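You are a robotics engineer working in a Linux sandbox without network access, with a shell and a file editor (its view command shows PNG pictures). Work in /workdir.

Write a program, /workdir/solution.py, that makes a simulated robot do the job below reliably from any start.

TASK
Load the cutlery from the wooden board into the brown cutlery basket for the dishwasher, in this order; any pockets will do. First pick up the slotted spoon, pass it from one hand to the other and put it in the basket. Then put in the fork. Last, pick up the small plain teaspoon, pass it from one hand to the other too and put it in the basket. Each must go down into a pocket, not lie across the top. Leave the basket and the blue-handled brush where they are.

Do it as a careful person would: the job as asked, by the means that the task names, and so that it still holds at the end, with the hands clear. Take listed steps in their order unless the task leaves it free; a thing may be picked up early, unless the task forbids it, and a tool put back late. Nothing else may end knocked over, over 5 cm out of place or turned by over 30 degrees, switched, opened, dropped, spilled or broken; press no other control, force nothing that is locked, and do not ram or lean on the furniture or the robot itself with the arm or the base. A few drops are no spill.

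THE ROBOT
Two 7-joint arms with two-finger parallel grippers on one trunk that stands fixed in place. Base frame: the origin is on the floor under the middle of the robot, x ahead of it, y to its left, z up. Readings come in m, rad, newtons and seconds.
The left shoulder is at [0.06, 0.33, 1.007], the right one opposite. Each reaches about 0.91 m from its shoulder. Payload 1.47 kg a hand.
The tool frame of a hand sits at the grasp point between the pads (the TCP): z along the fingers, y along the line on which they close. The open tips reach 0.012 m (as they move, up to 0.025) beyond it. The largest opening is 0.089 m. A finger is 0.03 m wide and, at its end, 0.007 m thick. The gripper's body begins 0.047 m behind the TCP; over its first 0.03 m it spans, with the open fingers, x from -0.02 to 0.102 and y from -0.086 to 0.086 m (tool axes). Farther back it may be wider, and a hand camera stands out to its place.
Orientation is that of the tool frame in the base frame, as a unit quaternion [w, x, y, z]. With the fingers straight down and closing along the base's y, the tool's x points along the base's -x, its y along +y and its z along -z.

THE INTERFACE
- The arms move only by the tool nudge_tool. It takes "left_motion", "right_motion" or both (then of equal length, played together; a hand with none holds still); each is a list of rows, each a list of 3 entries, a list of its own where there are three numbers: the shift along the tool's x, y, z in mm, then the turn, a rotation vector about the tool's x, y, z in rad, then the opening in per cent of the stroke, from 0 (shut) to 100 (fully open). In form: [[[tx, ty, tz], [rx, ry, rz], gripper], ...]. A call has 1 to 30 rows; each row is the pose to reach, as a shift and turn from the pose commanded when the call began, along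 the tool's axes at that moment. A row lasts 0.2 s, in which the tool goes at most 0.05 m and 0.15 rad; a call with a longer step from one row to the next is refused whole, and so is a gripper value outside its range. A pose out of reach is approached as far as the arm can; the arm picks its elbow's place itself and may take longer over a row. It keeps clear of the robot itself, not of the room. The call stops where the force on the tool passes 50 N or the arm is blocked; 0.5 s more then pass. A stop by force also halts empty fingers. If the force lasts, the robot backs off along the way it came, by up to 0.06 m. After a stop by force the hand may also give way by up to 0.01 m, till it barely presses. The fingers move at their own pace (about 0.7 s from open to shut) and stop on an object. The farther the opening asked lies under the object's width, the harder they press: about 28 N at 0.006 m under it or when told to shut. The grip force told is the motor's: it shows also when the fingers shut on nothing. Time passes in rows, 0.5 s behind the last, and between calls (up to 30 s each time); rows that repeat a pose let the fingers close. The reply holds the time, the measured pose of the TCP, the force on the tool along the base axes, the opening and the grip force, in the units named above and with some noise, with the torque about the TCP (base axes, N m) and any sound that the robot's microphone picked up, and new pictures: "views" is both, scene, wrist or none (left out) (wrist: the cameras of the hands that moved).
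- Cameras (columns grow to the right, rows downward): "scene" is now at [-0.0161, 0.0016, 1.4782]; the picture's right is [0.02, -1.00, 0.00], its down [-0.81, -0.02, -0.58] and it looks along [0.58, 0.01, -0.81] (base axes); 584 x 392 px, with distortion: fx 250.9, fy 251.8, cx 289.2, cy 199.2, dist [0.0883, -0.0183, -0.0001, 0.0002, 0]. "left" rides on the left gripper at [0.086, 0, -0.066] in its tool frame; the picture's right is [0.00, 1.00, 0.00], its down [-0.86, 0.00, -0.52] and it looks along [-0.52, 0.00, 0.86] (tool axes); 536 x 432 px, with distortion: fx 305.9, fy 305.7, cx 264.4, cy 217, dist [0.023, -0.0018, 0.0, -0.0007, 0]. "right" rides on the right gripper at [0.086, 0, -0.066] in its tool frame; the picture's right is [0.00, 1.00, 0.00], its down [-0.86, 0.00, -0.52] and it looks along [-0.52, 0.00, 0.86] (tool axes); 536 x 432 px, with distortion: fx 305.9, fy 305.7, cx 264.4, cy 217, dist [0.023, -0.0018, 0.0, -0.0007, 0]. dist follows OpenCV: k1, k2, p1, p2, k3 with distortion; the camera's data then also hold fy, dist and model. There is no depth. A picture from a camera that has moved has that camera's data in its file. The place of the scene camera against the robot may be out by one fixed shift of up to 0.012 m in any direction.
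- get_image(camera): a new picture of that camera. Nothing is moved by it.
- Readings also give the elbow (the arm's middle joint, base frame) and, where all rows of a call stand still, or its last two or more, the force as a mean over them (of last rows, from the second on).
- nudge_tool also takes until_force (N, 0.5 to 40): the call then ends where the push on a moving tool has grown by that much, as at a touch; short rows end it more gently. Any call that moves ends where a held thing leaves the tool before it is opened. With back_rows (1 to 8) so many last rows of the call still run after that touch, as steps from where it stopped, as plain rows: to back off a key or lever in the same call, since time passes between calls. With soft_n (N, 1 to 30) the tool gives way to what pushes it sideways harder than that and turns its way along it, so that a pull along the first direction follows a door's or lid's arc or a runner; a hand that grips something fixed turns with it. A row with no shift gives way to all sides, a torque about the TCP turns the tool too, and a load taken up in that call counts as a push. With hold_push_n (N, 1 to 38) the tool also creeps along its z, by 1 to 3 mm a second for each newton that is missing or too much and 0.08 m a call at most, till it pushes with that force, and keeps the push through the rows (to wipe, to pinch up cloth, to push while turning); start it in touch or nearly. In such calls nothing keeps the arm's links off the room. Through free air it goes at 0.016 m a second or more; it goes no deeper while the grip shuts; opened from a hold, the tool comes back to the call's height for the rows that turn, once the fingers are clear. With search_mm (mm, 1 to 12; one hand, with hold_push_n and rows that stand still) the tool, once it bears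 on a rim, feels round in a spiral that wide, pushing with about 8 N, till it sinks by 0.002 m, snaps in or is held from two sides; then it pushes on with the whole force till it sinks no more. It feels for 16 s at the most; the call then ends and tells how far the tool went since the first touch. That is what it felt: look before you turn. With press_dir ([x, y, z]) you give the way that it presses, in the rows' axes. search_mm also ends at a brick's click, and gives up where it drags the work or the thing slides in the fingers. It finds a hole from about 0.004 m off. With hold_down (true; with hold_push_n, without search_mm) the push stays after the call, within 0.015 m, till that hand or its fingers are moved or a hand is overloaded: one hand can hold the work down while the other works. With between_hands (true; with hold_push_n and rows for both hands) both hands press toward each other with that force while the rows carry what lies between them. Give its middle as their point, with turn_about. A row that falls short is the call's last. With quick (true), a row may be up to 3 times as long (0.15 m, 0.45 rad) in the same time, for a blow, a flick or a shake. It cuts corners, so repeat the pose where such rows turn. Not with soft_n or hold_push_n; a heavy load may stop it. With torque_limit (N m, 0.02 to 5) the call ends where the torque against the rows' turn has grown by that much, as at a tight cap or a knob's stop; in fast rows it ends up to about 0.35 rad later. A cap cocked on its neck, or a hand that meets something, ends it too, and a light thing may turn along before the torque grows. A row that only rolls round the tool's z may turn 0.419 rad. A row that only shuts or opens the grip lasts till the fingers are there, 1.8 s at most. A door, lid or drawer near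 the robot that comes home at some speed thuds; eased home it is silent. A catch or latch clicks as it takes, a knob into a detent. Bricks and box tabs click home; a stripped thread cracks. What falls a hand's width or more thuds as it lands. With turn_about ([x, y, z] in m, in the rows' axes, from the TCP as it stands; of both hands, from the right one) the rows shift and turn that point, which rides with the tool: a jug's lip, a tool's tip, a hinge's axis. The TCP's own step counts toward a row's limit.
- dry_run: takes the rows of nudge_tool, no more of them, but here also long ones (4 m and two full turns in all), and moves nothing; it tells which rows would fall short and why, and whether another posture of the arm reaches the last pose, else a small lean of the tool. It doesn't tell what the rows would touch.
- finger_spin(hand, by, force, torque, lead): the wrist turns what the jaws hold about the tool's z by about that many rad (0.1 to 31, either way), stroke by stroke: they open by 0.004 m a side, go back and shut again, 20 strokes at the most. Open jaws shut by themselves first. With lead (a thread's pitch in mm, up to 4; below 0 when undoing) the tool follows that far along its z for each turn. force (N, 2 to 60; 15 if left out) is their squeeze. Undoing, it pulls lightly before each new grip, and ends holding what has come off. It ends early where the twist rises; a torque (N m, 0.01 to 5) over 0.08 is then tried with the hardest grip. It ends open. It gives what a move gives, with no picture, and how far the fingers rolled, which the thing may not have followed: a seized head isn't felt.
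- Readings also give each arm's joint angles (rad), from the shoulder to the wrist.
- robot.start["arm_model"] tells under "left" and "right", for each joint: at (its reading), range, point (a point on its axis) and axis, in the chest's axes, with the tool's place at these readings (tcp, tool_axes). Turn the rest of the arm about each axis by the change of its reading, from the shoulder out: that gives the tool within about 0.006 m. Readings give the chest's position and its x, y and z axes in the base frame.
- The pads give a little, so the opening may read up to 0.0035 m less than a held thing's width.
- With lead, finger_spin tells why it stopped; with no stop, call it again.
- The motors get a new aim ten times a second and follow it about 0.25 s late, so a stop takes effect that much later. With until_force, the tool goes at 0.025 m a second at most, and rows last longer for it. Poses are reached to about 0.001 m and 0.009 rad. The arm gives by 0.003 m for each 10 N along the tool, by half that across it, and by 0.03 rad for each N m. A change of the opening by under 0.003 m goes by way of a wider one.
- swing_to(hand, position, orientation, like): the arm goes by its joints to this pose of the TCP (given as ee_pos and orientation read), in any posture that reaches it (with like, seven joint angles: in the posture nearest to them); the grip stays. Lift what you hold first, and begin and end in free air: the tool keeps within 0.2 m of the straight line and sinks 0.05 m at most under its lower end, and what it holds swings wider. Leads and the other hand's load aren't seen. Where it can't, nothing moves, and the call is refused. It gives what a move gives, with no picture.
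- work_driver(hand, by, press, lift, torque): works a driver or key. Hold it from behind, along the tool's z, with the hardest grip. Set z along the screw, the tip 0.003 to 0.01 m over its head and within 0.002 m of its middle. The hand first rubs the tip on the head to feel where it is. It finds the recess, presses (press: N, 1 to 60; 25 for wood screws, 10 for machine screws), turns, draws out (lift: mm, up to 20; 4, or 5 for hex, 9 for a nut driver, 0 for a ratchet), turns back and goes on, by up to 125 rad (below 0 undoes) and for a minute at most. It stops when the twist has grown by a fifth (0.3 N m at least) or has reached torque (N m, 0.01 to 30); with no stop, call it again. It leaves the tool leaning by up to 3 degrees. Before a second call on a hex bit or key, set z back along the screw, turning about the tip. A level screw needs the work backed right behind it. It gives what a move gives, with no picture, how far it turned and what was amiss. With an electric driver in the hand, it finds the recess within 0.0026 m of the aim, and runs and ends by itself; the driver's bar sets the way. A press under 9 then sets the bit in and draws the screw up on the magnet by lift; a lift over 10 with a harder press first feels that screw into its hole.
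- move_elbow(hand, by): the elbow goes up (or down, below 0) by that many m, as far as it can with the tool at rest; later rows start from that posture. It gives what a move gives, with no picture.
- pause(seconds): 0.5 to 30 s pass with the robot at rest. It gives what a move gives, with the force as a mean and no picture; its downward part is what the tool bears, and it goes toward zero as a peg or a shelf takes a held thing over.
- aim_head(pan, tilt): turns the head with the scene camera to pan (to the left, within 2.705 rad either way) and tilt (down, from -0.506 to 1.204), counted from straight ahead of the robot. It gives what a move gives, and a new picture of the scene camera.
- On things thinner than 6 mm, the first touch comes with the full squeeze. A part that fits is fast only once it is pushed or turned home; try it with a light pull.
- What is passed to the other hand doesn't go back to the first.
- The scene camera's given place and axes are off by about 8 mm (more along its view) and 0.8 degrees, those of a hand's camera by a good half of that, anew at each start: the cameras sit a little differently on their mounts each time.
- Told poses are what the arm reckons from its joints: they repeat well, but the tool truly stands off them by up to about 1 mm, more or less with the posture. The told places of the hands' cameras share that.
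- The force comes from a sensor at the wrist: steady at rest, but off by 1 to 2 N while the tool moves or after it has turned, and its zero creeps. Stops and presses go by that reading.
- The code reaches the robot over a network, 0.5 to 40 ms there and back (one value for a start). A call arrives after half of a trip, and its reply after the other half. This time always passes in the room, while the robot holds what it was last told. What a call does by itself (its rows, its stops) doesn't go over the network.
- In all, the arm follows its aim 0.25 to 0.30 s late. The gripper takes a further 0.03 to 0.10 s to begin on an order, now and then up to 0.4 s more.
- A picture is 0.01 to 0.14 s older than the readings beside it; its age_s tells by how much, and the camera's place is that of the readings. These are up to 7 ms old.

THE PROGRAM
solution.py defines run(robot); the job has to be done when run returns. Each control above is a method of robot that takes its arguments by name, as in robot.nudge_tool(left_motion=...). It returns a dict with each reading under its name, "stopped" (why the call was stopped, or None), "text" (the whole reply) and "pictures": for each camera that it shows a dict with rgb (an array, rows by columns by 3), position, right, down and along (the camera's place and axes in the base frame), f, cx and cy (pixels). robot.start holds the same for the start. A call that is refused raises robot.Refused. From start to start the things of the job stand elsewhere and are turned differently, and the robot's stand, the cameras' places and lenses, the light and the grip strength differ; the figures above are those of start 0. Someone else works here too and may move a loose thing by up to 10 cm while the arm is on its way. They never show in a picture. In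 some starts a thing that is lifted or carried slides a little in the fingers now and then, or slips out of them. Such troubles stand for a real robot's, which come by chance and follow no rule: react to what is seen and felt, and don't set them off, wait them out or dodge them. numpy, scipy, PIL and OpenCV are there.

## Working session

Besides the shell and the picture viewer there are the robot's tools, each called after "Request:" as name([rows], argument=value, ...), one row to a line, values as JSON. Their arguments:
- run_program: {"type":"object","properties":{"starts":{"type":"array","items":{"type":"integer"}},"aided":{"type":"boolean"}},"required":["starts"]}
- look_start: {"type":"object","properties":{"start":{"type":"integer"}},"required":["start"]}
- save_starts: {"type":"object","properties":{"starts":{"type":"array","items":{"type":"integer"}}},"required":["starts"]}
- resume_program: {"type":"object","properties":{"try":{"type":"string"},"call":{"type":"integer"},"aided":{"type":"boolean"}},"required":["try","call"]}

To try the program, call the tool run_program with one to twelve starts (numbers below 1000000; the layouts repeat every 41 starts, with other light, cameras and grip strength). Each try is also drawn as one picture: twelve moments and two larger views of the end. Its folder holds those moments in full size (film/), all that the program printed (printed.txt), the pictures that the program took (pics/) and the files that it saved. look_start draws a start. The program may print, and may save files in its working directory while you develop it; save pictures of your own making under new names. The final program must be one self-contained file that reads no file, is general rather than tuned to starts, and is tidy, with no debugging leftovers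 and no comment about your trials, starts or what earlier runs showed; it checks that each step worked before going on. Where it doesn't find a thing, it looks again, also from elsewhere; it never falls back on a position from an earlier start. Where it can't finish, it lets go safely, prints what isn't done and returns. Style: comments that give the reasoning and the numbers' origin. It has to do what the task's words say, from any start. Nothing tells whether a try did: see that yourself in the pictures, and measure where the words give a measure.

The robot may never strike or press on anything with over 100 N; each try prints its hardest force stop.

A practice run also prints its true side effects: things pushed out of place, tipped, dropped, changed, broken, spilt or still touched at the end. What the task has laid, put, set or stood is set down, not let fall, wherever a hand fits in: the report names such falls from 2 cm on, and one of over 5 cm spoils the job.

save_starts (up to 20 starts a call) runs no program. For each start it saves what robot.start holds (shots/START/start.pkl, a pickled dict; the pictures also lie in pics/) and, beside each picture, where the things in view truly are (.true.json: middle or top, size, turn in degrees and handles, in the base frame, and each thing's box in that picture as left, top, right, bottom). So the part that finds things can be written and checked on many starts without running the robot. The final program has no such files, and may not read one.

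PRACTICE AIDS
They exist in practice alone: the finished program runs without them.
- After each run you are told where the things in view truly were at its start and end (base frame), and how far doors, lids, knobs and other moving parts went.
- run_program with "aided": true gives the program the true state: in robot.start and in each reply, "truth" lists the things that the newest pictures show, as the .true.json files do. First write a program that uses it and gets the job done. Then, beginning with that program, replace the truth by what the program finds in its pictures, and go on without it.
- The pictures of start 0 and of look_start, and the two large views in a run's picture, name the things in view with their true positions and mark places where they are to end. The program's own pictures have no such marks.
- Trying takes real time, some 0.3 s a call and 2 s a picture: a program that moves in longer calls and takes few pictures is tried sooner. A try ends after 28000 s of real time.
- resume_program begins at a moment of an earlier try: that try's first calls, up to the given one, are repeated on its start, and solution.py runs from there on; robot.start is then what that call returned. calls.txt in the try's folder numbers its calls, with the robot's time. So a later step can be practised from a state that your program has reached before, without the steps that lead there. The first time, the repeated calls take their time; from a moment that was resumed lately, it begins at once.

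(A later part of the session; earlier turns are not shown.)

```bash
cd /workdir; cat src/00_head.py src/10_geometry.py src/20_things.py src/30_vision.py
```

```text
"""Load the slotted spoon, the fork and the teaspoon from the board into the cutlery basket.

The head's camera finds the board and the basket roughly, and the hands' cameras measure them.
Then each piece in turn is
  1. measured from two close views, and looked at once more just before the grip;
  2. pinched where the fingers have felt the board;
  3. if it is a spoon, passed to the other hand, which takes the handle in line with its fingers;
  4. lowered into a free pocket until it meets the floor, and let go there;
  5. looked for round the basket, in case it has fallen out.

The fingers' opening tells after every move whether a piece is still held. Whatever goes wrong
raises a Setback: the hands get clear, the piece is looked for anew, and its steps go on from
where it is. If that does not help, the robot lays down what it holds and says what is not done.
"""

import heapq
import itertools
from collections import namedtuple
from contextlib import suppress

import cv2
import numpy as np
from numpy.lib.stride_tricks import sliding_window_view
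from numpy.linalg import inv, norm
from scipy.ndimage import maximum_filter1d
from scipy.spatial.distance import cdist
from scipy.spatial.transform import Rotation

# ------------------------------------------------------------------------------------------
# Geometry. A pose is a 4 x 4 matrix; lengths are in m, angles in rad.
# ------------------------------------------------------------------------------------------

X, Y, Z = np.eye(3)
DEG = np.pi / 180
NOTHING = np.zeros((0, 3))


def shift(vector):
    """The pose that shifts by a vector; an array of vectors gives an array of poses."""
    pose = np.zeros(np.shape(vector)[:-1] + (4, 4)) + np.eye(4)
    pose[..., :3, 3] = vector
    return pose


def turn(rotation_vector):
    pose = np.eye(4)
    pose[:3, :3] = cv2.Rodrigues(np.array(rotation_vector, float))[0]
    return pose


def turn_of(pose):
    return Rotation.from_matrix(pose[:3, :3]).as_rotvec()


def yaw_of(vector):
    return np.arctan2(vector[1], vector[0])


def wrap(angle):
    return (angle + np.pi) % (2 * np.pi) - np.pi


def unit(vectors):
    return vectors / np.maximum(norm(vectors, axis=-1, keepdims=True), 1e-9)


def dot(these, those):
    return np.sum(these * those, axis=-1)


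def apply(pose, points):
    return np.asarray(points) @ pose[:3, :3].T + pose[:3, 3]


def along(corners, spacing):
    """Evenly spaced points on the line through the corners."""
    corners = np.asarray(corners, float)
    run = np.r_[0, np.cumsum(norm(np.diff(corners, axis=0), axis=1))]
    at = np.linspace(0, run[-1], int(run[-1] / spacing) + 2)
    return np.column_stack([np.interp(at, run, column) for column in corners.T])


def degrees(*values):
    return np.array(values) * DEG


def fingers_down(yaw, lean=0.0, cant=0.0):
    """The tool's turn with the camera's side toward yaw. A lean tips the fingers to that side,
    a cant tips them along the line on which they close."""
    return turn(Z * yaw) @ turn(X * (np.pi + cant)) @ turn(Y * lean)


def penalty(value, fine, limit):
    """A cost for planning: 0 up to `fine`, 1 at `limit`, and infinite beyond it."""
    part = (value - fine) / (limit - fine)
    return np.where(part > 1, np.inf, np.maximum(part, 0) ** 2)


# ------------------------------------------------------------------------------------------
# The shapes of the things and of the hand.
# ------------------------------------------------------------------------------------------

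class Piece:
    """A piece of cutlery. Its frame lies on the board under the handle's end, x toward the head.

    The profile is in mm, as measured on the piece from above and from the side: the distance from
    the handle's end, half the width there, the height of the edges, and how far the middle sags
    under them."""

    THICKNESS = 0.0025

    def __init__(self, name, to_pass, necks, ends, profile):
        self.name = name
        self.to_pass = to_pass  # whether the task has it go from hand to hand
        self.necks = necks      # where to grip it so that the handle stays free for the other hand
        self.ends = ends        # where to grip it so that the far end reaches down into a pocket
        self.profile = np.array(profile) / 1000
        self.length = self.profile[-1, 0]
        self.middle = self.point(self.length / 2)
        distance, half, height, sag = along(self.profile, 0.003).T
        # Each cross-section as three points: one edge, the middle, the other edge.
        self.sections = np.stack([np.c_[distance, -half, height],
                                  np.c_[distance, 0 * half, height - sag],
                                  np.c_[distance, half, height]], axis=1)
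        self.points = self.sections[::2].reshape(-1, 3)

    def point(self, distance):
        return np.array([distance, 0, np.interp(distance, *self.profile[:, [0, 2]].T)])

    def distance(self, pose, other):
        """How far any part of it in one pose is from where it is in the other."""
        return cdist(apply(pose, self.points), apply(other, self.points)).min(axis=1).max()

    def unrest(self, pose, ground):
        """How far a pose is from resting on the ground on both sides of its point of balance."""
        heights = apply(pose, self.points)[:, 2] - ground
        head = self.points[:, 0] > 0.58 * self.length  # the head is the heavier end
        return abs(heights[head].min()) + abs(heights[~head].min())

    def outline(self, eye):
        """Its outline, anticlockwise as seen from a point of its own frame."""
        across = unit(np.cross(eye - self.middle, X))
        spread, each = self.sections @ across, np.arange(len(self.sections))
        swell = 0.5 * self.THICKNESS * across[2] * Z
        right = self.sections[each, spread.argmin(axis=1)] - swell
        left = self.sections[each, spread.argmax(axis=1)] + swell
        return [np.vstack([right, left[::-1], right[:1]])]


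SLOTTED_SPOON = Piece("slotted spoon", True, (0.096, 0.084, 0.106, 0.072), (0.057, 0.048, 0.066), [
    (0, 1, 1.5, 0), (2, 4.7, 1.5, 0), (6, 8, 1.5, 0), (11.5, 9.3, 1.5, 0), (16, 11.7, 1.5, 0),
    (22, 12, 1.6, 0), (30, 11, 2.2, 0), (36, 8.5, 2.7, 0), (42, 7.2, 3.2, 0), (57, 7.8, 4.4, 0),
    (65, 6.8, 5, 0), (73, 5.3, 5.6, 0), (94, 4.2, 7, 0), (110, 3.4, 7.5, 0), (116, 4, 7.4, 0),
    (125, 5.5, 7, 0), (128, 11, 8, 4), (133, 16.5, 9.5, 7), (140, 20.7, 11, 10),
    (148, 23.3, 12.7, 12), (157, 24, 14.5, 13), (166, 22.8, 16.2, 12), (174, 19.8, 17.8, 10),
    (181, 14.5, 18.8, 7), (186, 8, 19.3, 3), (188, 2, 19.5, 0)])
FORK = Piece("fork", False, (0.085, 0.070), (0.150, 0.140, 0.032), [
    (0, 1, 1.5, 0), (1.5, 3, 1.5, 0), (5, 5.5, 1.4, 0), (12, 6.4, 1.2, 0), (22, 6.6, 2, 0),
    (35, 6.1, 3.4, 0), (53, 4.9, 5.4, 0), (67, 3.8, 7, 0), (87, 2.8, 9.3, 0), (100, 2.5, 9.8, 0),
    (107, 2.5, 8, 0), (112, 3.2, 5.5, 0), (116, 6.5, 3.8, 0), (121, 10.5, 2, 0),
    (126, 11.5, 1.3, 0), (140, 11.2, 3.8, 0), (155, 10.3, 9.6, 0), (171, 8.7, 19, 0)])
TEASPOON = Piece("teaspoon", True, (0.072, 0.064, 0.078), (0.040, 0.030, 0.050), [
    (0, 1, 2.5, 0), (2, 3.3, 2.2, 0), (5, 4.5, 1.8, 0), (10, 4.5, 1.3, 0), (20, 4.1, 2, 0),
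    (33, 3.7, 4, 0), (47, 3.1, 6.6, 0), (67, 2.4, 10.5, 0), (80, 2, 12.3, 0), (87, 1.9, 13, 0),
    (94, 3.2, 12.5, 0), (97, 7.5, 11.7, 4), (101, 11, 11, 7), (107, 13.5, 10.2, 8.5),
    (114, 14.3, 9.5, 9), (121, 13.5, 9.6, 8.5), (128, 11.2, 9.7, 7), (134, 8, 9.9, 5),
    (138, 4.8, 10, 2), (140, 2, 10, 0)])
PIECES = (SLOTTED_SPOON, FORK, TEASPOON)  # in the task's order


class Box:
    """An upright box that may taper. Its frame is at the middle of its top, x along its length."""

    def __init__(self, half, foot_half, height):
        self.half, self.foot_half, self.height = np.array(half), np.array(foot_half), height
        self.corners = np.vstack([rectangle(half)[:4], rectangle(foot_half, -height)[:4]])

    def outline(self, eye):
        """Its outline, anticlockwise as seen from a point of its own frame above it."""
        rays = self.corners - eye
        order = cv2.convexHull(np.float32(rays[:, :2] / -rays[:, 2:]), returnPoints=False)[:, 0]
        return [along(self.corners[[*order, order[0]]], 0.006)]


def rectangle(half, z=0.0):
    """The corners, anticlockwise and back to the first."""
    signs = [(-1, -1), (1, -1), (1, 1), (-1, 1), (-1, -1)]
    return np.array([[sx * half[0], sy * half[1], z] for sx, sy in signs])


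# All these sizes are measured on the things themselves.
BOARD = Box((0.2857, 0.2232), (0.2857, 0.2232), 0.012)
BASKET = Box((0.2035, 0.086), (0.193, 0.074), 0.133)
POCKETS = np.array([(x, y, 0) for x in (-0.144, -0.049, 0.049, 0.144) for y in (-0.037, 0.037)])
POCKET_HALF = np.array([0.045, 0.035])  # free from the rim down to the floor
POCKET_DEPTH = 0.127
BRUSH_HEIGHT = 0.04

# What a hand can meet of the basket: its outer walls, and the tops of the rim and the dividers.
BASKET_POINTS = np.vstack([along(line, 0.012) for line in [
    *(rectangle(BASKET.half - 0.004, -depth) for depth in (0.025, 0.05, 0.075, 0.1)),
    rectangle(BASKET.half - 0.001), rectangle(BASKET.half - 0.008),
    [(-0.192, 0, -0.006), (0.192, 0, -0.006)],
    *([(x, -0.073, -0.006), (x, 0.073, -0.006)] for x in (-0.098, 0.0, 0.098))]])

STROKE = 0.089
PAD_HALF = 0.015      # half a finger's width, along the tool's x
LINK_RADIUS = 0.07    # of the wrist and the forearm, with 1 cm to spare
EMPTY = 0.0012        # the thinnest hold reads 2.7 mm, and fingers shut on nothing read 0
RELEASE_PLAY = 0.018  # the fingers open by this much to let go


def tip_reach(opening):
    """How far the tips reach beyond the TCP: the fingers swing on links 55 mm long."""
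    return np.sqrt(0.055**2 - (opening / 2 - 0.009) ** 2) - 0.0297


def hand_boxes(opening):
    """The hand as boxes in the tool frame, each as its lowest and highest corner.

    From the gripper's data, and from the hand's outline as the other hand's camera shows it."""
    half, tip = opening / 2, tip_reach(opening)
    return np.array([
        ((-PAD_HALF, half, tip - 0.025), (PAD_HALF, half + 0.007, tip)),             # finger tips
        ((-PAD_HALF, -half - 0.007, tip - 0.025), (PAD_HALF, -half, tip)),
        ((-PAD_HALF, half, tip - 0.055), (PAD_HALF, half + 0.016, tip - 0.018)),     # fingers
        ((-PAD_HALF, -half - 0.016, tip - 0.055), (PAD_HALF, -half, tip - 0.018)),
        ((-0.012, half, -0.08), (0.012, half + 0.052, tip - 0.05)),                  # links
        ((-0.012, -half - 0.052, -0.08), (0.012, -half, tip - 0.05)),
        ((-0.028, -0.053, -0.08), (0.028, 0.053, -0.043)),                           # palm
        ((-0.04, -0.053, -0.29), (0.04, 0.053, -0.08)),                              # body, wrist
        ((-0.06, -0.02, -0.12), (-0.03, 0.02, -0.078)),                              # box behind
        ((0.03, -0.018, -0.125), (0.108, 0.018, -0.06))])                            # camera


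def box_points(boxes, count=2):
    """Points that fill the boxes, so many to an edge: 2 gives the corners."""
    parts = np.array(list(itertools.product(np.linspace(0, 1, count), repeat=3)))
    return (boxes[:, :1] + parts * (boxes[:, 1:] - boxes[:, :1])).reshape(-1, 3)


def gap_to_boxes(boxes, points, ample=0.05):
    low, high = boxes[:, 0].min(axis=0) - ample, boxes[:, 1].max(axis=0) + ample
    points = points[((points > low) & (points < high)).all(axis=1)]
    outside = np.maximum(boxes[:, None, 0] - points, points - boxes[:, None, 1])
    return norm(np.maximum(outside, 0), axis=2).min(initial=ample)


def gap_to_line(start, end, points):
    way = end - start
    part = np.clip((points - start) @ way / (way @ way), 0, 1)
    return norm(points - start - part[:, None] * way, axis=1).min()


class Counter:
    """What the robot knows of the things on the counter."""

    def __init__(self, board, basket):
        self.board, self.basket = board, basket  # their poses
        self.blue, self.brush = 0.0, NOTHING     # a plan of where it is blue, and points over that
        self.lying = {}                          # the pose of each piece that was seen lying
        self.loaded = {}                         # the pocket of each piece in the basket
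        self.strays = []                         # those of them that fell in unseen
        self.tried = []                          # the grips that have failed since one last held

    @property
    def level(self):
        return self.board[2, 3]

    def ground(self, points):
        """The height of what is under the points: the board, or the counter if all are off it."""
        local = apply(inv(self.board), points)[..., :2]
        on_board = (np.abs(local) < BOARD.half + 0.003).all(axis=-1).any()
        return self.level - (0 if on_board else BOARD.height)

    def from_edge(self, points):
        """How far the points lie within the board's long edges; the counter is little deeper."""
        return BOARD.half[1] - abs(apply(inv(self.board), points)[..., 1])

    def from_basket(self, points):
        """The level vectors to the points from the nearest place of the basket."""
        local = apply(inv(self.basket), points)[..., :2]
        return (local - np.clip(local, -BASKET.half, BASKET.half)) @ self.basket[:3, :2].T

    def obstacles(self, but=None):
        """Points on all that the hands must keep off."""
        points = [apply(self.basket, BASKET_POINTS), self.brush]
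        points += [apply(pose, piece.points) for piece, pose in self.lying.items() if piece != but]
        for piece, pocket in self.loaded.items():  # it may stand upright or lean out any way
            for spread, part in ((0.4, 1.0), (1.0, 1.0), (1.4, 0.7)):
                ring = rectangle(spread * POCKET_HALF, part * (piece.length - POCKET_DEPTH))
                points.append(apply(self.basket, POCKETS[pocket] + along(ring, 0.012)))
        return np.vstack(points)

    def skyline(self):
        """The obstacles to fast moves. For these, a stray piece may stand in any pocket."""
        top = max((piece.length - POCKET_DEPTH for piece in self.strays), default=0)
        lid = BASKET_POINTS[BASKET_POINTS[:, 2] > -0.01][::2] + top * Z
        return np.vstack([self.obstacles(), apply(self.basket, lid)])


# ------------------------------------------------------------------------------------------
# Seeing. Colours give a map, from 0 to 1, of where a kind of thing is in a picture (NaN where
# the picture cannot tell). A known outline is searched for in that map and then fitted to it.
# ------------------------------------------------------------------------------------------

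def ramp(values, zero, one):
    return np.clip((values - zero) / (one - zero), 0, 1)


def blurred(image, sigma):
    return cv2.GaussianBlur(np.float32(image), (0, 0), sigma)


def morphed(image, operation, width):
    """One of OpenCV's morphological operations, with a disc so many pixels wide."""
    radius = int(width / 2)
    disc = cv2.getStructuringElement(cv2.MORPH_ELLIPSE, (2 * radius + 1,) * 2)
< truncated lines 319-358 >
...     hull = cv2.convexHull(np.int32(np.round(self.project(points))))
        cv2.fillConvexPoly(mask, hull, 1)
        return cv2.dilate(mask, np.ones((2 * margin + 1,) * 2)) > 0

    def seen(self, evidence):
        return np.float32(np.where(self.hidden, np.nan, evidence))

    def _hues(self):
        red, green, blue = np.moveaxis(np.log(blurred(self.rgb, 0.8) + 3), 2, 0)
        return red - green, green - blue

    # Measured with the tint removed: log(red / green) is 0.18 on wood and basket alike, and
    # log(green / blue) 0.34 on wood and 0.19 on the basket. Green reads 120 to 180 on wood,
    # 40 to 70 on the basket's walls and up to 120 on its rim.

    def wood(self):
        redness, yellowness = self._hues()
        return self.seen(ramp(redness + yellowness, 0.1, 0.3) * ramp(self.rgb[..., 1], 70, 100))

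    def basket(self):
        redness, yellowness = self._hues()
        woodiness = blurred(self.rgb[..., 1], 1.0) + 200 * (yellowness - redness)
        brown = ramp(redness + yellowness, 0.12, 0.26) * ramp(woodiness, 150, 120)
        # Closing fills the holes in its walls.
        return self.seen(cv2.morphologyEx(np.float32(brown), cv2.MORPH_CLOSE, np.ones((5, 5))))

    def dark(self):
        return np.float32(ramp(self.rgb[..., 0], 170, 30))

    def blue(self):
        return self.seen(ramp(sum(self._hues()), -0.3, -0.5))

    def steel(self, counter):
        """Steel is grey on the board, and darker or brighter than the counter off it."""
        metre = self.data["f"] / (self.pose[2, 3] - counter.level)  # in pixels
        free = (self.blue() < 0.3) & ~self.covered_by(apply(counter.basket, BASKET.corners), 3)
        on = free & self.covered_by(apply(counter.board, rectangle(BOARD.half - 0.007)))
        off = free & ~self.covered_by(apply(counter.board, BOARD.corners), 3)
        yellow, light = self.rgb[..., 0] - self.rgb[..., 2], self.rgb.mean(axis=2)
        wood = surroundings(yellow, on, 0.11 * metre)  # twice the widest piece
        greyness = np.clip(1 - yellow / np.maximum(wood, 25), 0, 1)
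        # The bare counter is what is left without glints and without dark things of a piece's
        # width. That keeps the basket's shadow and the step down to the dark floor. The disc
        # stays half on the counter, or a piece against the basket would merge with it.
        bare = morphed(light, cv2.MORPH_OPEN, 0.012 * metre) * off
        bare = morphed(bare, cv2.MORPH_DILATE, 0.055 * metre)
        bare[morphed(off, cv2.MORPH_DILATE, 0.016 * metre) == 0] = 255
        bare = morphed(bare, cv2.MORPH_ERODE, 0.055 * metre)
        oddness = ramp(np.abs(light - bare), 0, 0.25 * bare + 25) * off
        oddness = morphed(oddness, cv2.MORPH_CLOSE, 5) * ramp(bare, 60, 90)  # the floor: under 75
        return np.float32(np.where(on, greyness, np.where(off, oddness, np.nan)))


def project(lens, points):
    """Pixels of points given in a camera's frame, by OpenCV's lens model."""
    x, y = np.moveaxis(points[..., :2] / np.maximum(points[..., 2:], 0.005), -1, 0)
    k1, k2, p1, p2, k3 = lens.get("dist", np.zeros(5))
    r2 = x * x + y * y
    inside = np.minimum(r2, 4)  # the model holds only about as far as the picture reaches
    stretch = 1 + inside * (k1 + inside * (k2 + inside * k3))
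    u = x * stretch + (r2 < 4) * (2 * p1 * x * y + p2 * (r2 + 2 * x * x))
    v = y * stretch + (r2 < 4) * (2 * p2 * x * y + p1 * (r2 + 2 * y * y))
    return np.stack([lens["f"] * u + lens["cx"], lens.get("fy", lens["f"]) * v + lens["cy"]], -1)


def sample(evidence, pixels):
    return cv2.remap(evidence, np.float32(pixels), None, cv2.INTER_LINEAR, borderValue=np.nan)


def plan_grid(centre, half, spacing):
    """Points of a level plane, rows along y and columns along x."""
    steps = np.arange(-half, half, spacing)
    x, y = np.meshgrid(steps, steps)
    return np.dstack([x, y, 0 * x]) + centre


def search(plan, grid, outline, yaws, edge, count):
    """The best places of a closed outline in a map seen from above, as poses of its frame.

    The template is positive inside the outline and negative outside, to about `edge` from it."""
    spacing = grid[0, 1, 0] - grid[0, 0, 0]
    reach = int((norm(outline[:, :2], axis=1).max() + 2.5 * edge) / spacing)
    known = np.isfinite(plan)
    plan = np.nan_to_num(plan)
    plan = known * (plan - blurred(plan, edge / spacing) / (blurred(known, edge / spacing) + 1e-3))
    plan = np.pad(blurred(plan, 0.25 * edge / spacing), reach)
    found = []
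    for yaw in yaws:
        shape = np.zeros((2 * reach + 1,) * 2, np.uint8)
        corners = apply(turn(Z * yaw), outline)[:, :2] / spacing + reach
        cv2.fillPoly(shape, [np.int32(16 * corners)], 1, shift=4)
        match = cv2.matchTemplate(plan, np.float32(shape), cv2.TM_CCORR)
        for _ in range(2):
            _, score, _, (column, row) = cv2.minMaxLoc(match)
            found.append((score, yaw, grid[row, column]))
            cv2.circle(match, (column, row), reach // 3, 0, -1)
    best = []
    for _, yaw, place in sorted(found, key=lambda entry: -entry[0]):
        if all(norm(place - other) > 0.02 or abs(wrap(yaw - angle)) > 0.3 for angle, other in best):
            best.append((yaw, place))
    return [shift(place) @ turn(Z * yaw) for yaw, place in best[:count]]


def edge_contrasts(outline, pose, picture, evidence, offsets):
    """Points of the outline, their outward normals in the picture, and how much the evidence
    falls off across the outline if that is moved outward by each offset (pixels)."""
    lines = [apply(pose, line) for line in outline(apply(inv(pose), picture.pose[:3, 3]))]
    starts, ends = (np.vstack([line[cut] for line in lines]) for cut in (np.s_[:-1], np.s_[1:]))
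    a, b = picture.project(starts), picture.project(ends)
    normals = unit(b - a)[:, ::-1] * [-1, 1]
    inner, outer = (sample(evidence, (a + b)[:, None] / 2
                           + normals[:, None] * (offsets + side)[:, None]) for side in (-1.5, 1.5))
    return (starts + ends) / 2, normals, inner - outer


def agreement(outline, pose, picture, evidence):
    """How much of the outline shows in the evidence, from 0 to 1. A fifth may be hidden."""
    contrast = edge_contrasts(outline, pose, picture, evidence, np.array([-1.0, 0, 1]))[2]
    shown = ramp(contrast.max(axis=1), 0.08, 0.35)
    return np.nansum(shown) / max(np.isfinite(shown).sum(), 0.8 * len(shown))


def fit(outline, pose, views, freedom, pivot=np.zeros(3), reach=12):
    """Move a pose until its outline lies on the edges in the (picture, evidence) views.

    Each point looks up to `reach` pixels along its normal for an edge; then the pose takes a
    least squares step toward those. The freedom is how far it may be expected to be off: along
    (m) and about (rad) the base's axes. Returns the pose and its mean agreement."""
    nudges = [shift(1e-4 * axis) for axis in (X, Y, Z)] + [turn(1e-4 * axis) for axis in (X, Y, Z)]
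    freedom, gone = np.array(freedom), np.zeros(6)
    for span in np.geomspace(reach, 2, 9):
        offsets = np.linspace(-span, span, 2 * int(max(span, 8)) + 1)
        centre = apply(pose, pivot)
        slopes, misses, weights = [], [], []
        for picture, evidence in views:
            points, normals, contrast = edge_contrasts(outline, pose, picture, evidence, offsets)
            contrast = np.nan_to_num(contrast) * (1 - 0.4 * (offsets / span) ** 2)
            misses.append(offsets[contrast.argmax(axis=1)])
            weights.append(ramp(contrast.max(axis=1), 0.1, 0.4))
            moved = picture.project([apply(nudge, points - centre) + centre for nudge in nudges])
            slopes.append(((moved - picture.project(points)) * normals).sum(axis=2).T / 1e-4)
        slopes, misses, weights = np.vstack(slopes) * freedom, np.hstack(misses), np.hstack(weights)
        step = np.zeros(6)
        for scale in (1.0, 0.5, 0.3):  # points that disagree with the rest lose their say
            say = slopes.T * weights / (1 + ((misses - slopes @ step) / (scale * span)) ** 2) ** 2
            # Some 20 neighbouring points err together, so the first guess weighs as 20 of them.
            step = np.linalg.solve(say @ slopes + (20 + 4 * span**2) * np.eye(6),
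                                   say @ misses - 20 * gone)
        gone += step
        step *= freedom
        pose = shift(centre + step[:3]) @ turn(step[3:]) @ shift(-centre) @ pose
    return pose, np.mean([agreement(outline, pose, *view) for view in views])


def find_box(box, picture, evidence, centre, within, unsure):
    """The pose of a box near the centre, whose height is `unsure` by so much, and its agreement.

    A place is within the box only if it shows so at both the top's and the foot's height."""
    grid = plan_grid(centre, within, 0.008)
    plan = np.minimum(*(sample(evidence, picture.project(grid - drop * Z))
                        for drop in (0, box.height)))
    guesses = search(plan, grid, rectangle(box.foot_half), degrees(*range(0, 180, 3)),
                     box.half.min(), 3)
    return max((fit(box.outline, guess, [(picture, evidence)], (0.05, 0.05, unsure, 0, 0, 0.2),
                    reach=30) for guess in guesses), key=lambda entry: entry[1])


def likeness(piece, pose, picture, evidence):
    """The correlation of the piece's silhouette with the evidence up to 2 cm around it, reduced
    if that evidence is faint or over a quarter of the piece is out of sight."""
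    eye = apply(inv(pose), picture.pose[:3, 3])
    pixels = picture.project(apply(pose, piece.outline(eye)[0]))
    corners = [np.int32(16 * pixels)]
    shape = cv2.fillPoly(np.zeros(evidence.shape, np.uint8), corners, 1, shift=4)
    band = int(0.04 * picture.data["f"] / norm(eye - piece.middle))
    widened = cv2.polylines(shape.copy(), corners, True, 1, band, shift=4)
    near = np.isfinite(evidence) & (widened > 0)
    shown = np.isfinite(sample(evidence, pixels[None])).mean()
    if shown < 0.3:
        return 0.0
    (own, shared), (_, its) = np.cov(blurred(shape, 1)[near], evidence[near])
    return shared / np.sqrt(own * max(its, 0.2 * own) + 1e-9) * min(shown / 0.75, 1)


def piece_guesses(piece, views, spot, within):
    """Poses that the piece may have near a spot on the ground, as (score, pose).

    After a fall it may lie face up, face down or on either side, so all four are tried. Their
    silhouettes differ by as little as 0.03 in likeness; so much goes to resting on the ground."""
    picture, evidence = views[0]
    grid = plan_grid(spot + 0.008 * Z, within, 0.002)  # at a flat piece's mean height
    plan = sample(evidence, picture.project(grid))
    tilt = 0.15 if len(views) > 1 else 0.03  # one view cannot tell how it is tilted
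    for rolls in ((0, np.pi), (np.pi / 2,), (-np.pi / 2,)):
        rests = [turn(X * roll) @ shift(-piece.middle) for roll in rolls]
        outline = apply(rests[0], piece.outline(apply(inv(rests[0]), 10 * Z))[0])
        places = search(plan, grid, outline, degrees(*range(0, 360, 5)), 0.008, 3)
        for place, rest in itertools.product(places, rests):
            pose, _ = fit(piece.outline, place @ rest, views, (0.02, 0.02, 0.007, tilt, tilt, 0.2),
                          piece.middle)
            score = np.mean([likeness(piece, pose, *view) for view in views])
            if score > 0.7:  # about what half a silhouette gives, such as a bowl with no handle
                yield score - 0.03 * ramp(piece.unrest(pose, spot[2]), 0, 0.02), pose


def find_pieces(pieces, pictures, counter, centre, within):
    """The poses of those of the pieces that the pictures show near the centre.

    The pieces are much alike, so the best match of all goes first and uses up its pixels. What
    looks like one before or behind the board is the counter's edge or a fixture's shadow."""
    views = [(picture, picture.steel(counter)) for picture in pictures]
    spot, found = np.r_[centre[:2], counter.ground(centre)], {}
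    while guesses := [(score, piece, pose) for piece in pieces if piece not in found
                      for score, pose in piece_guesses(piece, views, spot, within)
                      if counter.from_edge(apply(pose, piece.middle)) > 0]:
        _, piece, pose = max(guesses, key=lambda guess: guess[0])
        found[piece] = pose
        for picture, evidence in views:
            evidence[picture.covered_by(apply(pose, piece.points), 3)] = np.nan
    return found


def told_pose(data):
    pose = shift(data["position"])
    axes = np.column_stack([data["right"], data["down"], data["along"]])
    pose[:3, :3] = Rotation.from_matrix(axes).as_matrix()
    return pose


class HandCamera:
    """The camera on a hand. It sits up to 1 cm off its told place, more than a grip forgives,
    so it finds its true place from where it sees the hand's own open fingers."""

    def __init__(self, arm):
        self.arm = arm
        self.lens = self._shoot()
        self.told_mount = self.mount = inv(arm.pose) @ told_pose(self.lens)
        self.cast = colour_cast(self.lens["rgb"], np.ones(3))
        self.fingers = 1.0  # what was dark in all pictures so far, whatever the background
        self.calibrated = False

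    def _shoot(self):
        return self.arm.robot.get_image(camera=self.arm.side)["pictures"][self.arm.side]

    def _calibrate(self, data):
        picture = Picture(data, self.told_mount, self.cast)
        self.fingers = np.minimum(self.fingers, picture.dark())
        tool, seen = fit(finger_outline, np.eye(4), [(picture, self.fingers)],
                         (0.01, 0.01, 0.01, 0, 0, 0), reach=40)
        if seen > 0.8:  # one finger alone gives 0.5
            self.mount, self.calibrated = inv(tool) @ self.told_mount, True

    def blind(self, opening):
        """The pixels that the fingers, their links and what they hold cover."""
        picture = Picture(self.lens, self.mount, self.cast)
        parts = [box_points(box[None]) for box in hand_boxes(opening)[:6]] + [self.arm.load]
        return np.any([picture.covered_by(part, 5) for part in parts if len(part)], axis=0)

    def picture(self):
        data = self._shoot()
        self.cast = colour_cast(data["rgb"], self.cast)
        if self.arm.opening > STROKE - 0.001:
            self._calibrate(data)
        picture = Picture(data, self.arm.pose @ self.mount, self.cast)
        picture.hidden = self.blind(self.arm.opening)
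        return picture


def finger_outline(_eye):
    """The edges of the fully open fingers that the hand's camera sees against the background."""
    inner, outer, tip = STROKE / 2, STROKE / 2 + 0.0065, 0.0115
    edges = np.array([[(-PAD_HALF, inner, -0.02), (-PAD_HALF, inner, 0.008)],
                      [(-0.011, inner, tip), (0.011, inner, tip)],
                      [(0.014, inner + 0.002, tip), (0.014, outer, tip)],
                      [(PAD_HALF, outer, 0.008), (PAD_HALF, outer, -0.005)]])
    return [along(edge, 0.0005) for edge in [*edges[:, ::-1], *edges * [1, -1, 1]]]
```

```bash
cd /workdir; sed -n 15,62p src/30_vision.py; cat src/40_arm.py
```

```text
    """One of OpenCV's morphological operations, with a disc so many pixels wide."""
    radius = int(width / 2)
    disc = cv2.getStructuringElement(cv2.MORPH_ELLIPSE, (2 * radius + 1,) * 2)
    padded = cv2.morphologyEx(np.pad(np.float32(image), radius, "edge"), operation, disc)
    return padded[radius:radius + image.shape[0], radius:radius + image.shape[1]]


def colour_cast(rgb, known):
    """A camera's tint, from the commonest hue of what is bright and nearly grey in its picture.

    With hardly any grey in view, the tint known so far stands."""
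    pixels = blurred(rgb, 1.5).reshape(-1, 3)
    pixels = pixels[(pixels.min(axis=1) > 60) & (pixels.max(axis=1) < 250)]
    warmth = np.log(pixels[:, 0] / pixels[:, 2])
    counts, edges = np.histogram(warmth, 26, (-0.3, 0.22))  # wood is 0.5 warmer than grey
    grey = pixels[np.abs(warmth - edges[counts.argmax()] - 0.01) < 0.04]
    return np.median(grey / grey[:, 1:2], axis=0) if len(grey) > 0.05 * rgb[..., 0].size else known


def surroundings(image, valid, size):
    """The median of the valid pixels within a window this many pixels wide."""
    small, weight = (cv2.resize(np.float32(layer), None, fx=15 / size, fy=15 / size,
                                interpolation=cv2.INTER_AREA) for layer in (image * valid, valid))
    small = np.pad(np.where(weight > 0.5, small / (weight + 1e-6), np.nan), 7,
                   constant_values=np.nan)
    windows = np.sort(sliding_window_view(small, (15, 15)).reshape(*weight.shape, -1))
    middle = np.isfinite(windows).sum(axis=2, keepdims=True) // 2  # NaN sorts last
    return cv2.resize(np.nan_to_num(np.take_along_axis(windows, middle, 2)), image.shape[::-1])


class Picture:
    def __init__(self, data, pose, cast):
        self.data, self.pose = data, pose
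        self.rgb = blurred(data["rgb"] / cast, 0.6)
        self.hidden = np.zeros(self.rgb.shape[:2], bool)  # by the camera's own hand

    def project(self, points):
        return project(self.data, apply(inv(self.pose), points))

    def covered_by(self, points, margin=0):
        """The pixels within the points' convex hull, widened by so many pixels."""
        mask = np.zeros(self.hidden.shape, np.uint8)
        hull = cv2.convexHull(np.int32(np.round(self.project(points))))
        cv2.fillConvexPoly(mask, hull, 1)
        return cv2.dilate(mask, np.ones((2 * margin + 1,) * 2)) > 0

    def seen(self, evidence):
        return np.float32(np.where(self.hidden, np.nan, evidence))
# ------------------------------------------------------------------------------------------
# One arm: what it can reach, and how it is moved.
# ------------------------------------------------------------------------------------------

class Setback(Exception):
    """A step did not work as planned."""


class Slip(Setback):
    """A piece has left the fingers."""


class Postponed(Setback):
    """A move was not begun, so what a hand holds sits in it as before."""


Posture = namedtuple("Posture", "elbow wrist twist bend roll")


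class Arm:
    ROW_STEP, ROW_TURN, ROWS = 0.04, 0.13, 30  # nudge_tool allows 0.05 m, 0.15 rad and 30 rows

    def __init__(self, robot, side, readings):
        self.robot, self.side, self.readings = robot, side, readings
        self.asked = STROKE              # the opening last asked for
        self.piece = self.hold = None    # what it holds, and the pose of that in the tool frame
        self.lost_at = None              # where the tool was when it last lost a piece
        self.barred = []                 # goals that it has failed to reach
        self.camera = HandCamera(self)
        model = robot.start["arm_model"][side]
        points, axes = np.array(model["point"]), np.array(model["axis"])
        chest_axes = np.array(robot.start["chest axes"])
        self.shoulder = robot.start["chest position"] + points[0] @ chest_axes
        self.upper_arm = norm(points[3] - points[0])
        self.forearm = norm(points[4] - points[3])
        # The forearm is cranked: it rolls about an axis at an angle to the line elbow - wrist.
        self.crank = np.arccos(abs(axes[4] @ unit(points[4] - points[3])))
        to_tcp = model["tcp"] - points[4]
        self.hand_length = abs(to_tcp @ axes[6])
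        self.wrist_offset = norm(np.cross(to_tcp, axes[6]))
        self.roll_sense = np.sign(axes[6] @ model["tool_axes"][2])  # the arms mirror each other

    # -- readings

    @property
    def pose(self):
        w, x, y, z = self.readings[self.side + "_orientation"]
        pose = shift(self.readings[self.side + "_ee_pos"])
        pose[:3, :3] = Rotation.from_quat([x, y, z, w]).as_matrix()
        return pose

    @property
    def opening(self):
        return self.readings[self.side + "_grip_width"]

    @property
    def joints(self):
        return self.readings[self.side + "_joint angles"]

    @property
    def load(self):
        """Points of the held piece, in the tool frame."""
        return apply(self.hold, self.piece.points) if self.piece else NOTHING

    def check_hold(self):
        if self.piece and self.opening < EMPTY:
            self.piece, self.lost_at = None, self.pose[:3, 3]
            raise Slip(f"it slipped out of the {self.side} hand")

    # -- reach

    def posture(self, poses):
        """Elbow, wrist, and the angles of joints 5 to 7 at tool poses, with the elbow up."""
        tool_x, tool_y, tool_z, tcp = np.moveaxis(poses[..., :3, :], -1, 0)
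        wrist = top = tcp - self.hand_length * tool_z
        for _ in range(3):  # the wrist's offset depends on the forearm's direction, and back
            span = norm(wrist - self.shoulder, axis=-1, keepdims=True)
            out = (wrist - self.shoulder) / span
            up = unit(Z - out[..., 2:] * out)
            cosine = (span**2 + self.forearm**2 - self.upper_arm**2) / (2 * span * self.forearm)
            dip = np.arccos(np.clip(cosine, -1, 1))
            axis = np.cos(dip + self.crank) * out - np.sin(dip + self.crank) * up
            wrist = top - self.wrist_offset * unit(axis - dot(axis, tool_z)[..., None] * tool_z)
        elbow = wrist - self.forearm * (np.cos(dip) * out - np.sin(dip) * up)
        level = np.cross(up, out)
        twist = np.arctan2(dot(level, tool_z), dot(np.cross(level, axis), tool_z))
        bend = np.arccos(np.clip(dot(axis, tool_z), -1, 1))
        roll = np.arctan2(-dot(axis, tool_y), dot(axis, tool_x))
        return Posture(elbow, wrist, twist, bend, roll)

    def strain(self, poses):
        """How near tool poses are to the arm's limits; infinite for those beyond them."""
        _, wrist, twist, bend, roll = self.posture(poses)
        span = wrist - self.shoulder
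        failures = sum((norm(poses[..., :3, 3] - goal[:3, 3], axis=-1) < 0.08)
                       & (norm(poses - goal, axis=(-2, -1)) < 0.6) for goal in self.barred)
        return (penalty(norm(span, axis=-1) / (self.upper_arm + self.forearm), 0.92, 0.985)
                + penalty(norm(span[..., :2], axis=-1), 0.27, 0.17)  # cramped over its shoulder
                + penalty(abs(twist), 1.7, 2.5)                      # joint 5 ends at 3.05
                + penalty(bend, 0.8, 0.4)                            # the wrist is singular at 0
                + penalty(bend, 2.3, 2.7)                            # and folded up at pi
                + penalty(abs(roll), 2.4, 3.0)                       # joint 7 ends at 3.05
                + 2 * failures)                                      # within 8 cm and 25 degrees

    def gap(self, poses, opening, points):
        """The least distance of hand and forearm from the points, over all these tool poses."""
        poses, boxes, gaps = np.reshape(poses, (-1, 4, 4)), hand_boxes(opening), []
        for pose in poses:
            gaps.append(gap_to_boxes(boxes, apply(inv(pose), points)))
            if gaps[-1] == 0:
                return 0.0
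        for pose, elbow, wrist in zip(poses, *self.posture(poses)[:2]):
            gaps += [gap_to_line(end, wrist, points) - LINK_RADIUS
                     for end in (elbow, apply(pose, -0.2 * Z))]
        return min(gaps)

    # -- moves

    def _motion(self, poses):
        """The poses as the rows that nudge_tool and dry_run take."""
        rows, angle = [], np.zeros(3)
        for step in inv(self.pose) @ np.array(poses):
            short = turn_of(step)  # past half a turn, it has to go on the long way round
            angle = min((short, short - 2 * np.pi * unit(short)), key=lambda way: norm(way - angle))
            rows.append([(1000 * step[:3, 3]).tolist(), angle.tolist(),
                         float(np.clip(100 * self.asked / STROKE, 0, 100))])
        return {self.side + "_motion": rows}

    def _nudge(self, poses, **options):
        """Send one row for each pose; tell why the call was stopped, if it was."""
        self.readings.update(self.robot.nudge_tool(**self._motion(poses), **options))
        self.check_hold()
        return self.readings["stopped"]

    def _rows_apart(self, start, goal, step=ROW_STEP):
        way = inv(start) @ goal
        return max(norm(way[:3, 3]) / step, norm(turn_of(way)) / self.ROW_TURN)

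    def _follow(self, goals, step, **options):
        """Go through the poses on straight lines, and check the arrival unless it was stopped."""
        poses = []
        for start, goal in zip((self.pose, *goals), goals):
            way, count = inv(start) @ goal, int(self._rows_apart(start, goal, step)) + 1
            poses += [start @ shift(way[:3, 3] * part) @ turn(turn_of(way) * part)
                      for part in np.arange(1, count + 1) / count]
        for first in range(0, len(poses), self.ROWS):
            rows = poses[first:first + self.ROWS]
            stopped = self._nudge(rows, **options)
            if stopped:
                return stopped
            miss = inv(self.pose) @ rows[-1]
            if norm(miss[:3, 3]) > 0.008 or norm(turn_of(miss)) > 0.018:  # what a row can make up
                self.barred.append(goals[-1])
                raise Setback(f"the {self.side} hand fell short of its goal")
        return None

    def move(self, *goals):
        stopped = self._follow(goals, self.ROW_STEP)
        if stopped:
            self.barred.append(goals[-1])
            raise Setback(stopped)

    def touch(self, *goals, force=3, step=0.005):
        """Go through the poses slowly until the tool meets something; tell whether it did.

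        The force reads up to 2 N off in motion, so 3 N is a sure touch. A stop takes effect
        about a row late, so shorter steps make a softer one."""
        return bool(self._follow(goals, step, until_force=force))

    def drag(self, stroke, force):
        """Draw the tool along a level stroke while it presses down."""
        start = self.pose
        self._nudge(shift(along([0 * Z, stroke], 0.005)) @ start, hold_push_n=force,
                    press_dir=(-start[2, :3]).tolist())

    def _sweep(self, goal):
        """Poses on the straight way to the goal. Each of the wrist's joints turns evenly from its
        first angle to its last, so that it meets neither its end nor the singular posture."""
        start = self.pose
        first, last = (np.array(self.posture(pose)[2:]) for pose in (start, goal))
        joint_7 = self.roll_sense * self.joints[6]
        first[2] = joint_7 + wrap(first[2] - joint_7)

        def wrist_turn(part):
            twist, bend, roll = first + part * (last - first)
            return turn(Z * twist) @ turn(-Y * bend) @ turn(Z * roll)

        forearm = start @ inv(wrist_turn(0))
        way = inv(forearm) @ goal @ inv(wrist_turn(1))

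        def poses(count):
            return [forearm @ shift(way[:3, 3] * part) @ turn(turn_of(way) * part)
                    @ wrist_turn(part) for part in np.linspace(0, 1, count + 1)]

        rough = poses(4)
        return poses(int(4.4 * max(map(self._rows_apart, rough, rough[1:]))) + 1)

    def clear_height(self, pose, opening, level, obstacles):
        """The least height of the TCP at which hand, forearm and load pass 2 cm over the level,
        and over all obstacles that are within 3.5 cm of being under them."""
        elbow, wrist = self.posture(pose)[:2]
        hand = apply(pose, np.vstack([box_points(hand_boxes(opening), 3), self.load]))
        links = along([apply(pose, -0.15 * Z), wrist, elbow], 0.04)
        rises = []
        for points, radius in ((hand, 0.0), (links, LINK_RADIUS)):
            near = cdist(points[:, :2], obstacles[:, :2]) < radius + 0.035
            under = np.where(near, obstacles[:, 2], level).max(axis=1, initial=level)
            rises.append((under + radius + 0.02 - points[:, 2]).max())
        return pose[2, 3] + max(rises)

    def _within_reach(self, pose):
        """The pose, drawn toward the shoulder at its own height if the arm is too short."""
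        for _ in range(3):
            span = self.posture(pose).wrist - self.shoulder
            longest = 0.985 * (self.upper_arm + self.forearm)
            excess = norm(span[:2]) - np.sqrt(max(longest**2 - span[2]**2, 0))
            pose = shift(-max(excess, 0) * unit(span * [1, 1, 0])) @ pose
        return pose

    def travel(self, goal, level, obstacles, opening=None):
        """Go to a pose in one arch that keeps over the level and the obstacles."""
        poses, widest = self._sweep(goal), max(self.opening, opening or 0)
        for _ in range(2):  # drawing a pose in may bring it over something higher
            heights = [max(pose[2, 3], self.clear_height(pose, widest, level, obstacles))
                       for pose in poses]
            heights = maximum_filter1d(heights, 3)
            heights = np.minimum(np.maximum.accumulate(heights),
                                 np.maximum.accumulate(heights[::-1])[::-1])
            poses = [self._within_reach(shift((height - pose[2, 3]) * Z) @ pose)
                     for pose, height in zip(poses, heights)]
        trial = poses[::len(poses) // (self.ROWS - 1) + 1] + [goal]
        if "fall short" in self.robot.dry_run(**self._motion(trial))["text"]:
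            self.barred.append(goal)
            raise Postponed(f"the {self.side} arm cannot go the way that was planned")
        if opening is not None:
            self.asked = opening
        self.move(*poses, goal)
        self._raise_elbow()

    def _raise_elbow(self):
        """The elbow wanders as the hand travels, but all plans count on its being up."""
        off = self.posture(self.pose).elbow - self.readings[self.side + "_elbow"]
        if off[2] > 0.015:  # it has swung aside by about 20 degrees
            self.readings.update(self.robot.move_elbow(hand=self.side, by=float(off[2])))
            self.check_hold()

    def unwind(self):
        """Joints 1 and 3 stand nearly in line and creep against each other toward their ends.
        A swing on the spot, which needs free air, sets them back."""
        if abs(self.joints[2]) > 0.9:
            with suppress(self.robot.Refused):
                self.readings.update(self.robot.swing_to(
                    hand=self.side, position=self.readings[self.side + "_ee_pos"],
                    orientation=self.readings[self.side + "_orientation"],
                    like=[0, 0, 0, 1.5, 0, 1.5, 0]))

    def take(self, piece, placed, width, back=0.0):
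        """Shut the fingers on a piece that has this pose, drawing the tool back meanwhile."""
        self.asked = 0.0
        self._nudge([self.pose @ shift(-back * Z)] * 5)  # they may start 0.5 s late and take 0.7 s
        if self.opening < EMPTY:
            raise Setback(f"the {self.side} hand shut on nothing")
        # The pads give by up to 3.5 mm, and their edge may catch a place where the piece flares.
        if not -0.005 < self.opening - width < 0.009:
            self.release()
            raise Setback(f"the {self.side} hand did not get the part that it went for")
        self.piece, self.hold = piece, inv(self.pose) @ placed

    def release(self):
        """Open the fingers a little, so that they meet nothing beside them."""
        self.piece, self.asked = None, min(self.opening + RELEASE_PLAY, STROKE)
        self._nudge([self.pose] * 2)
```

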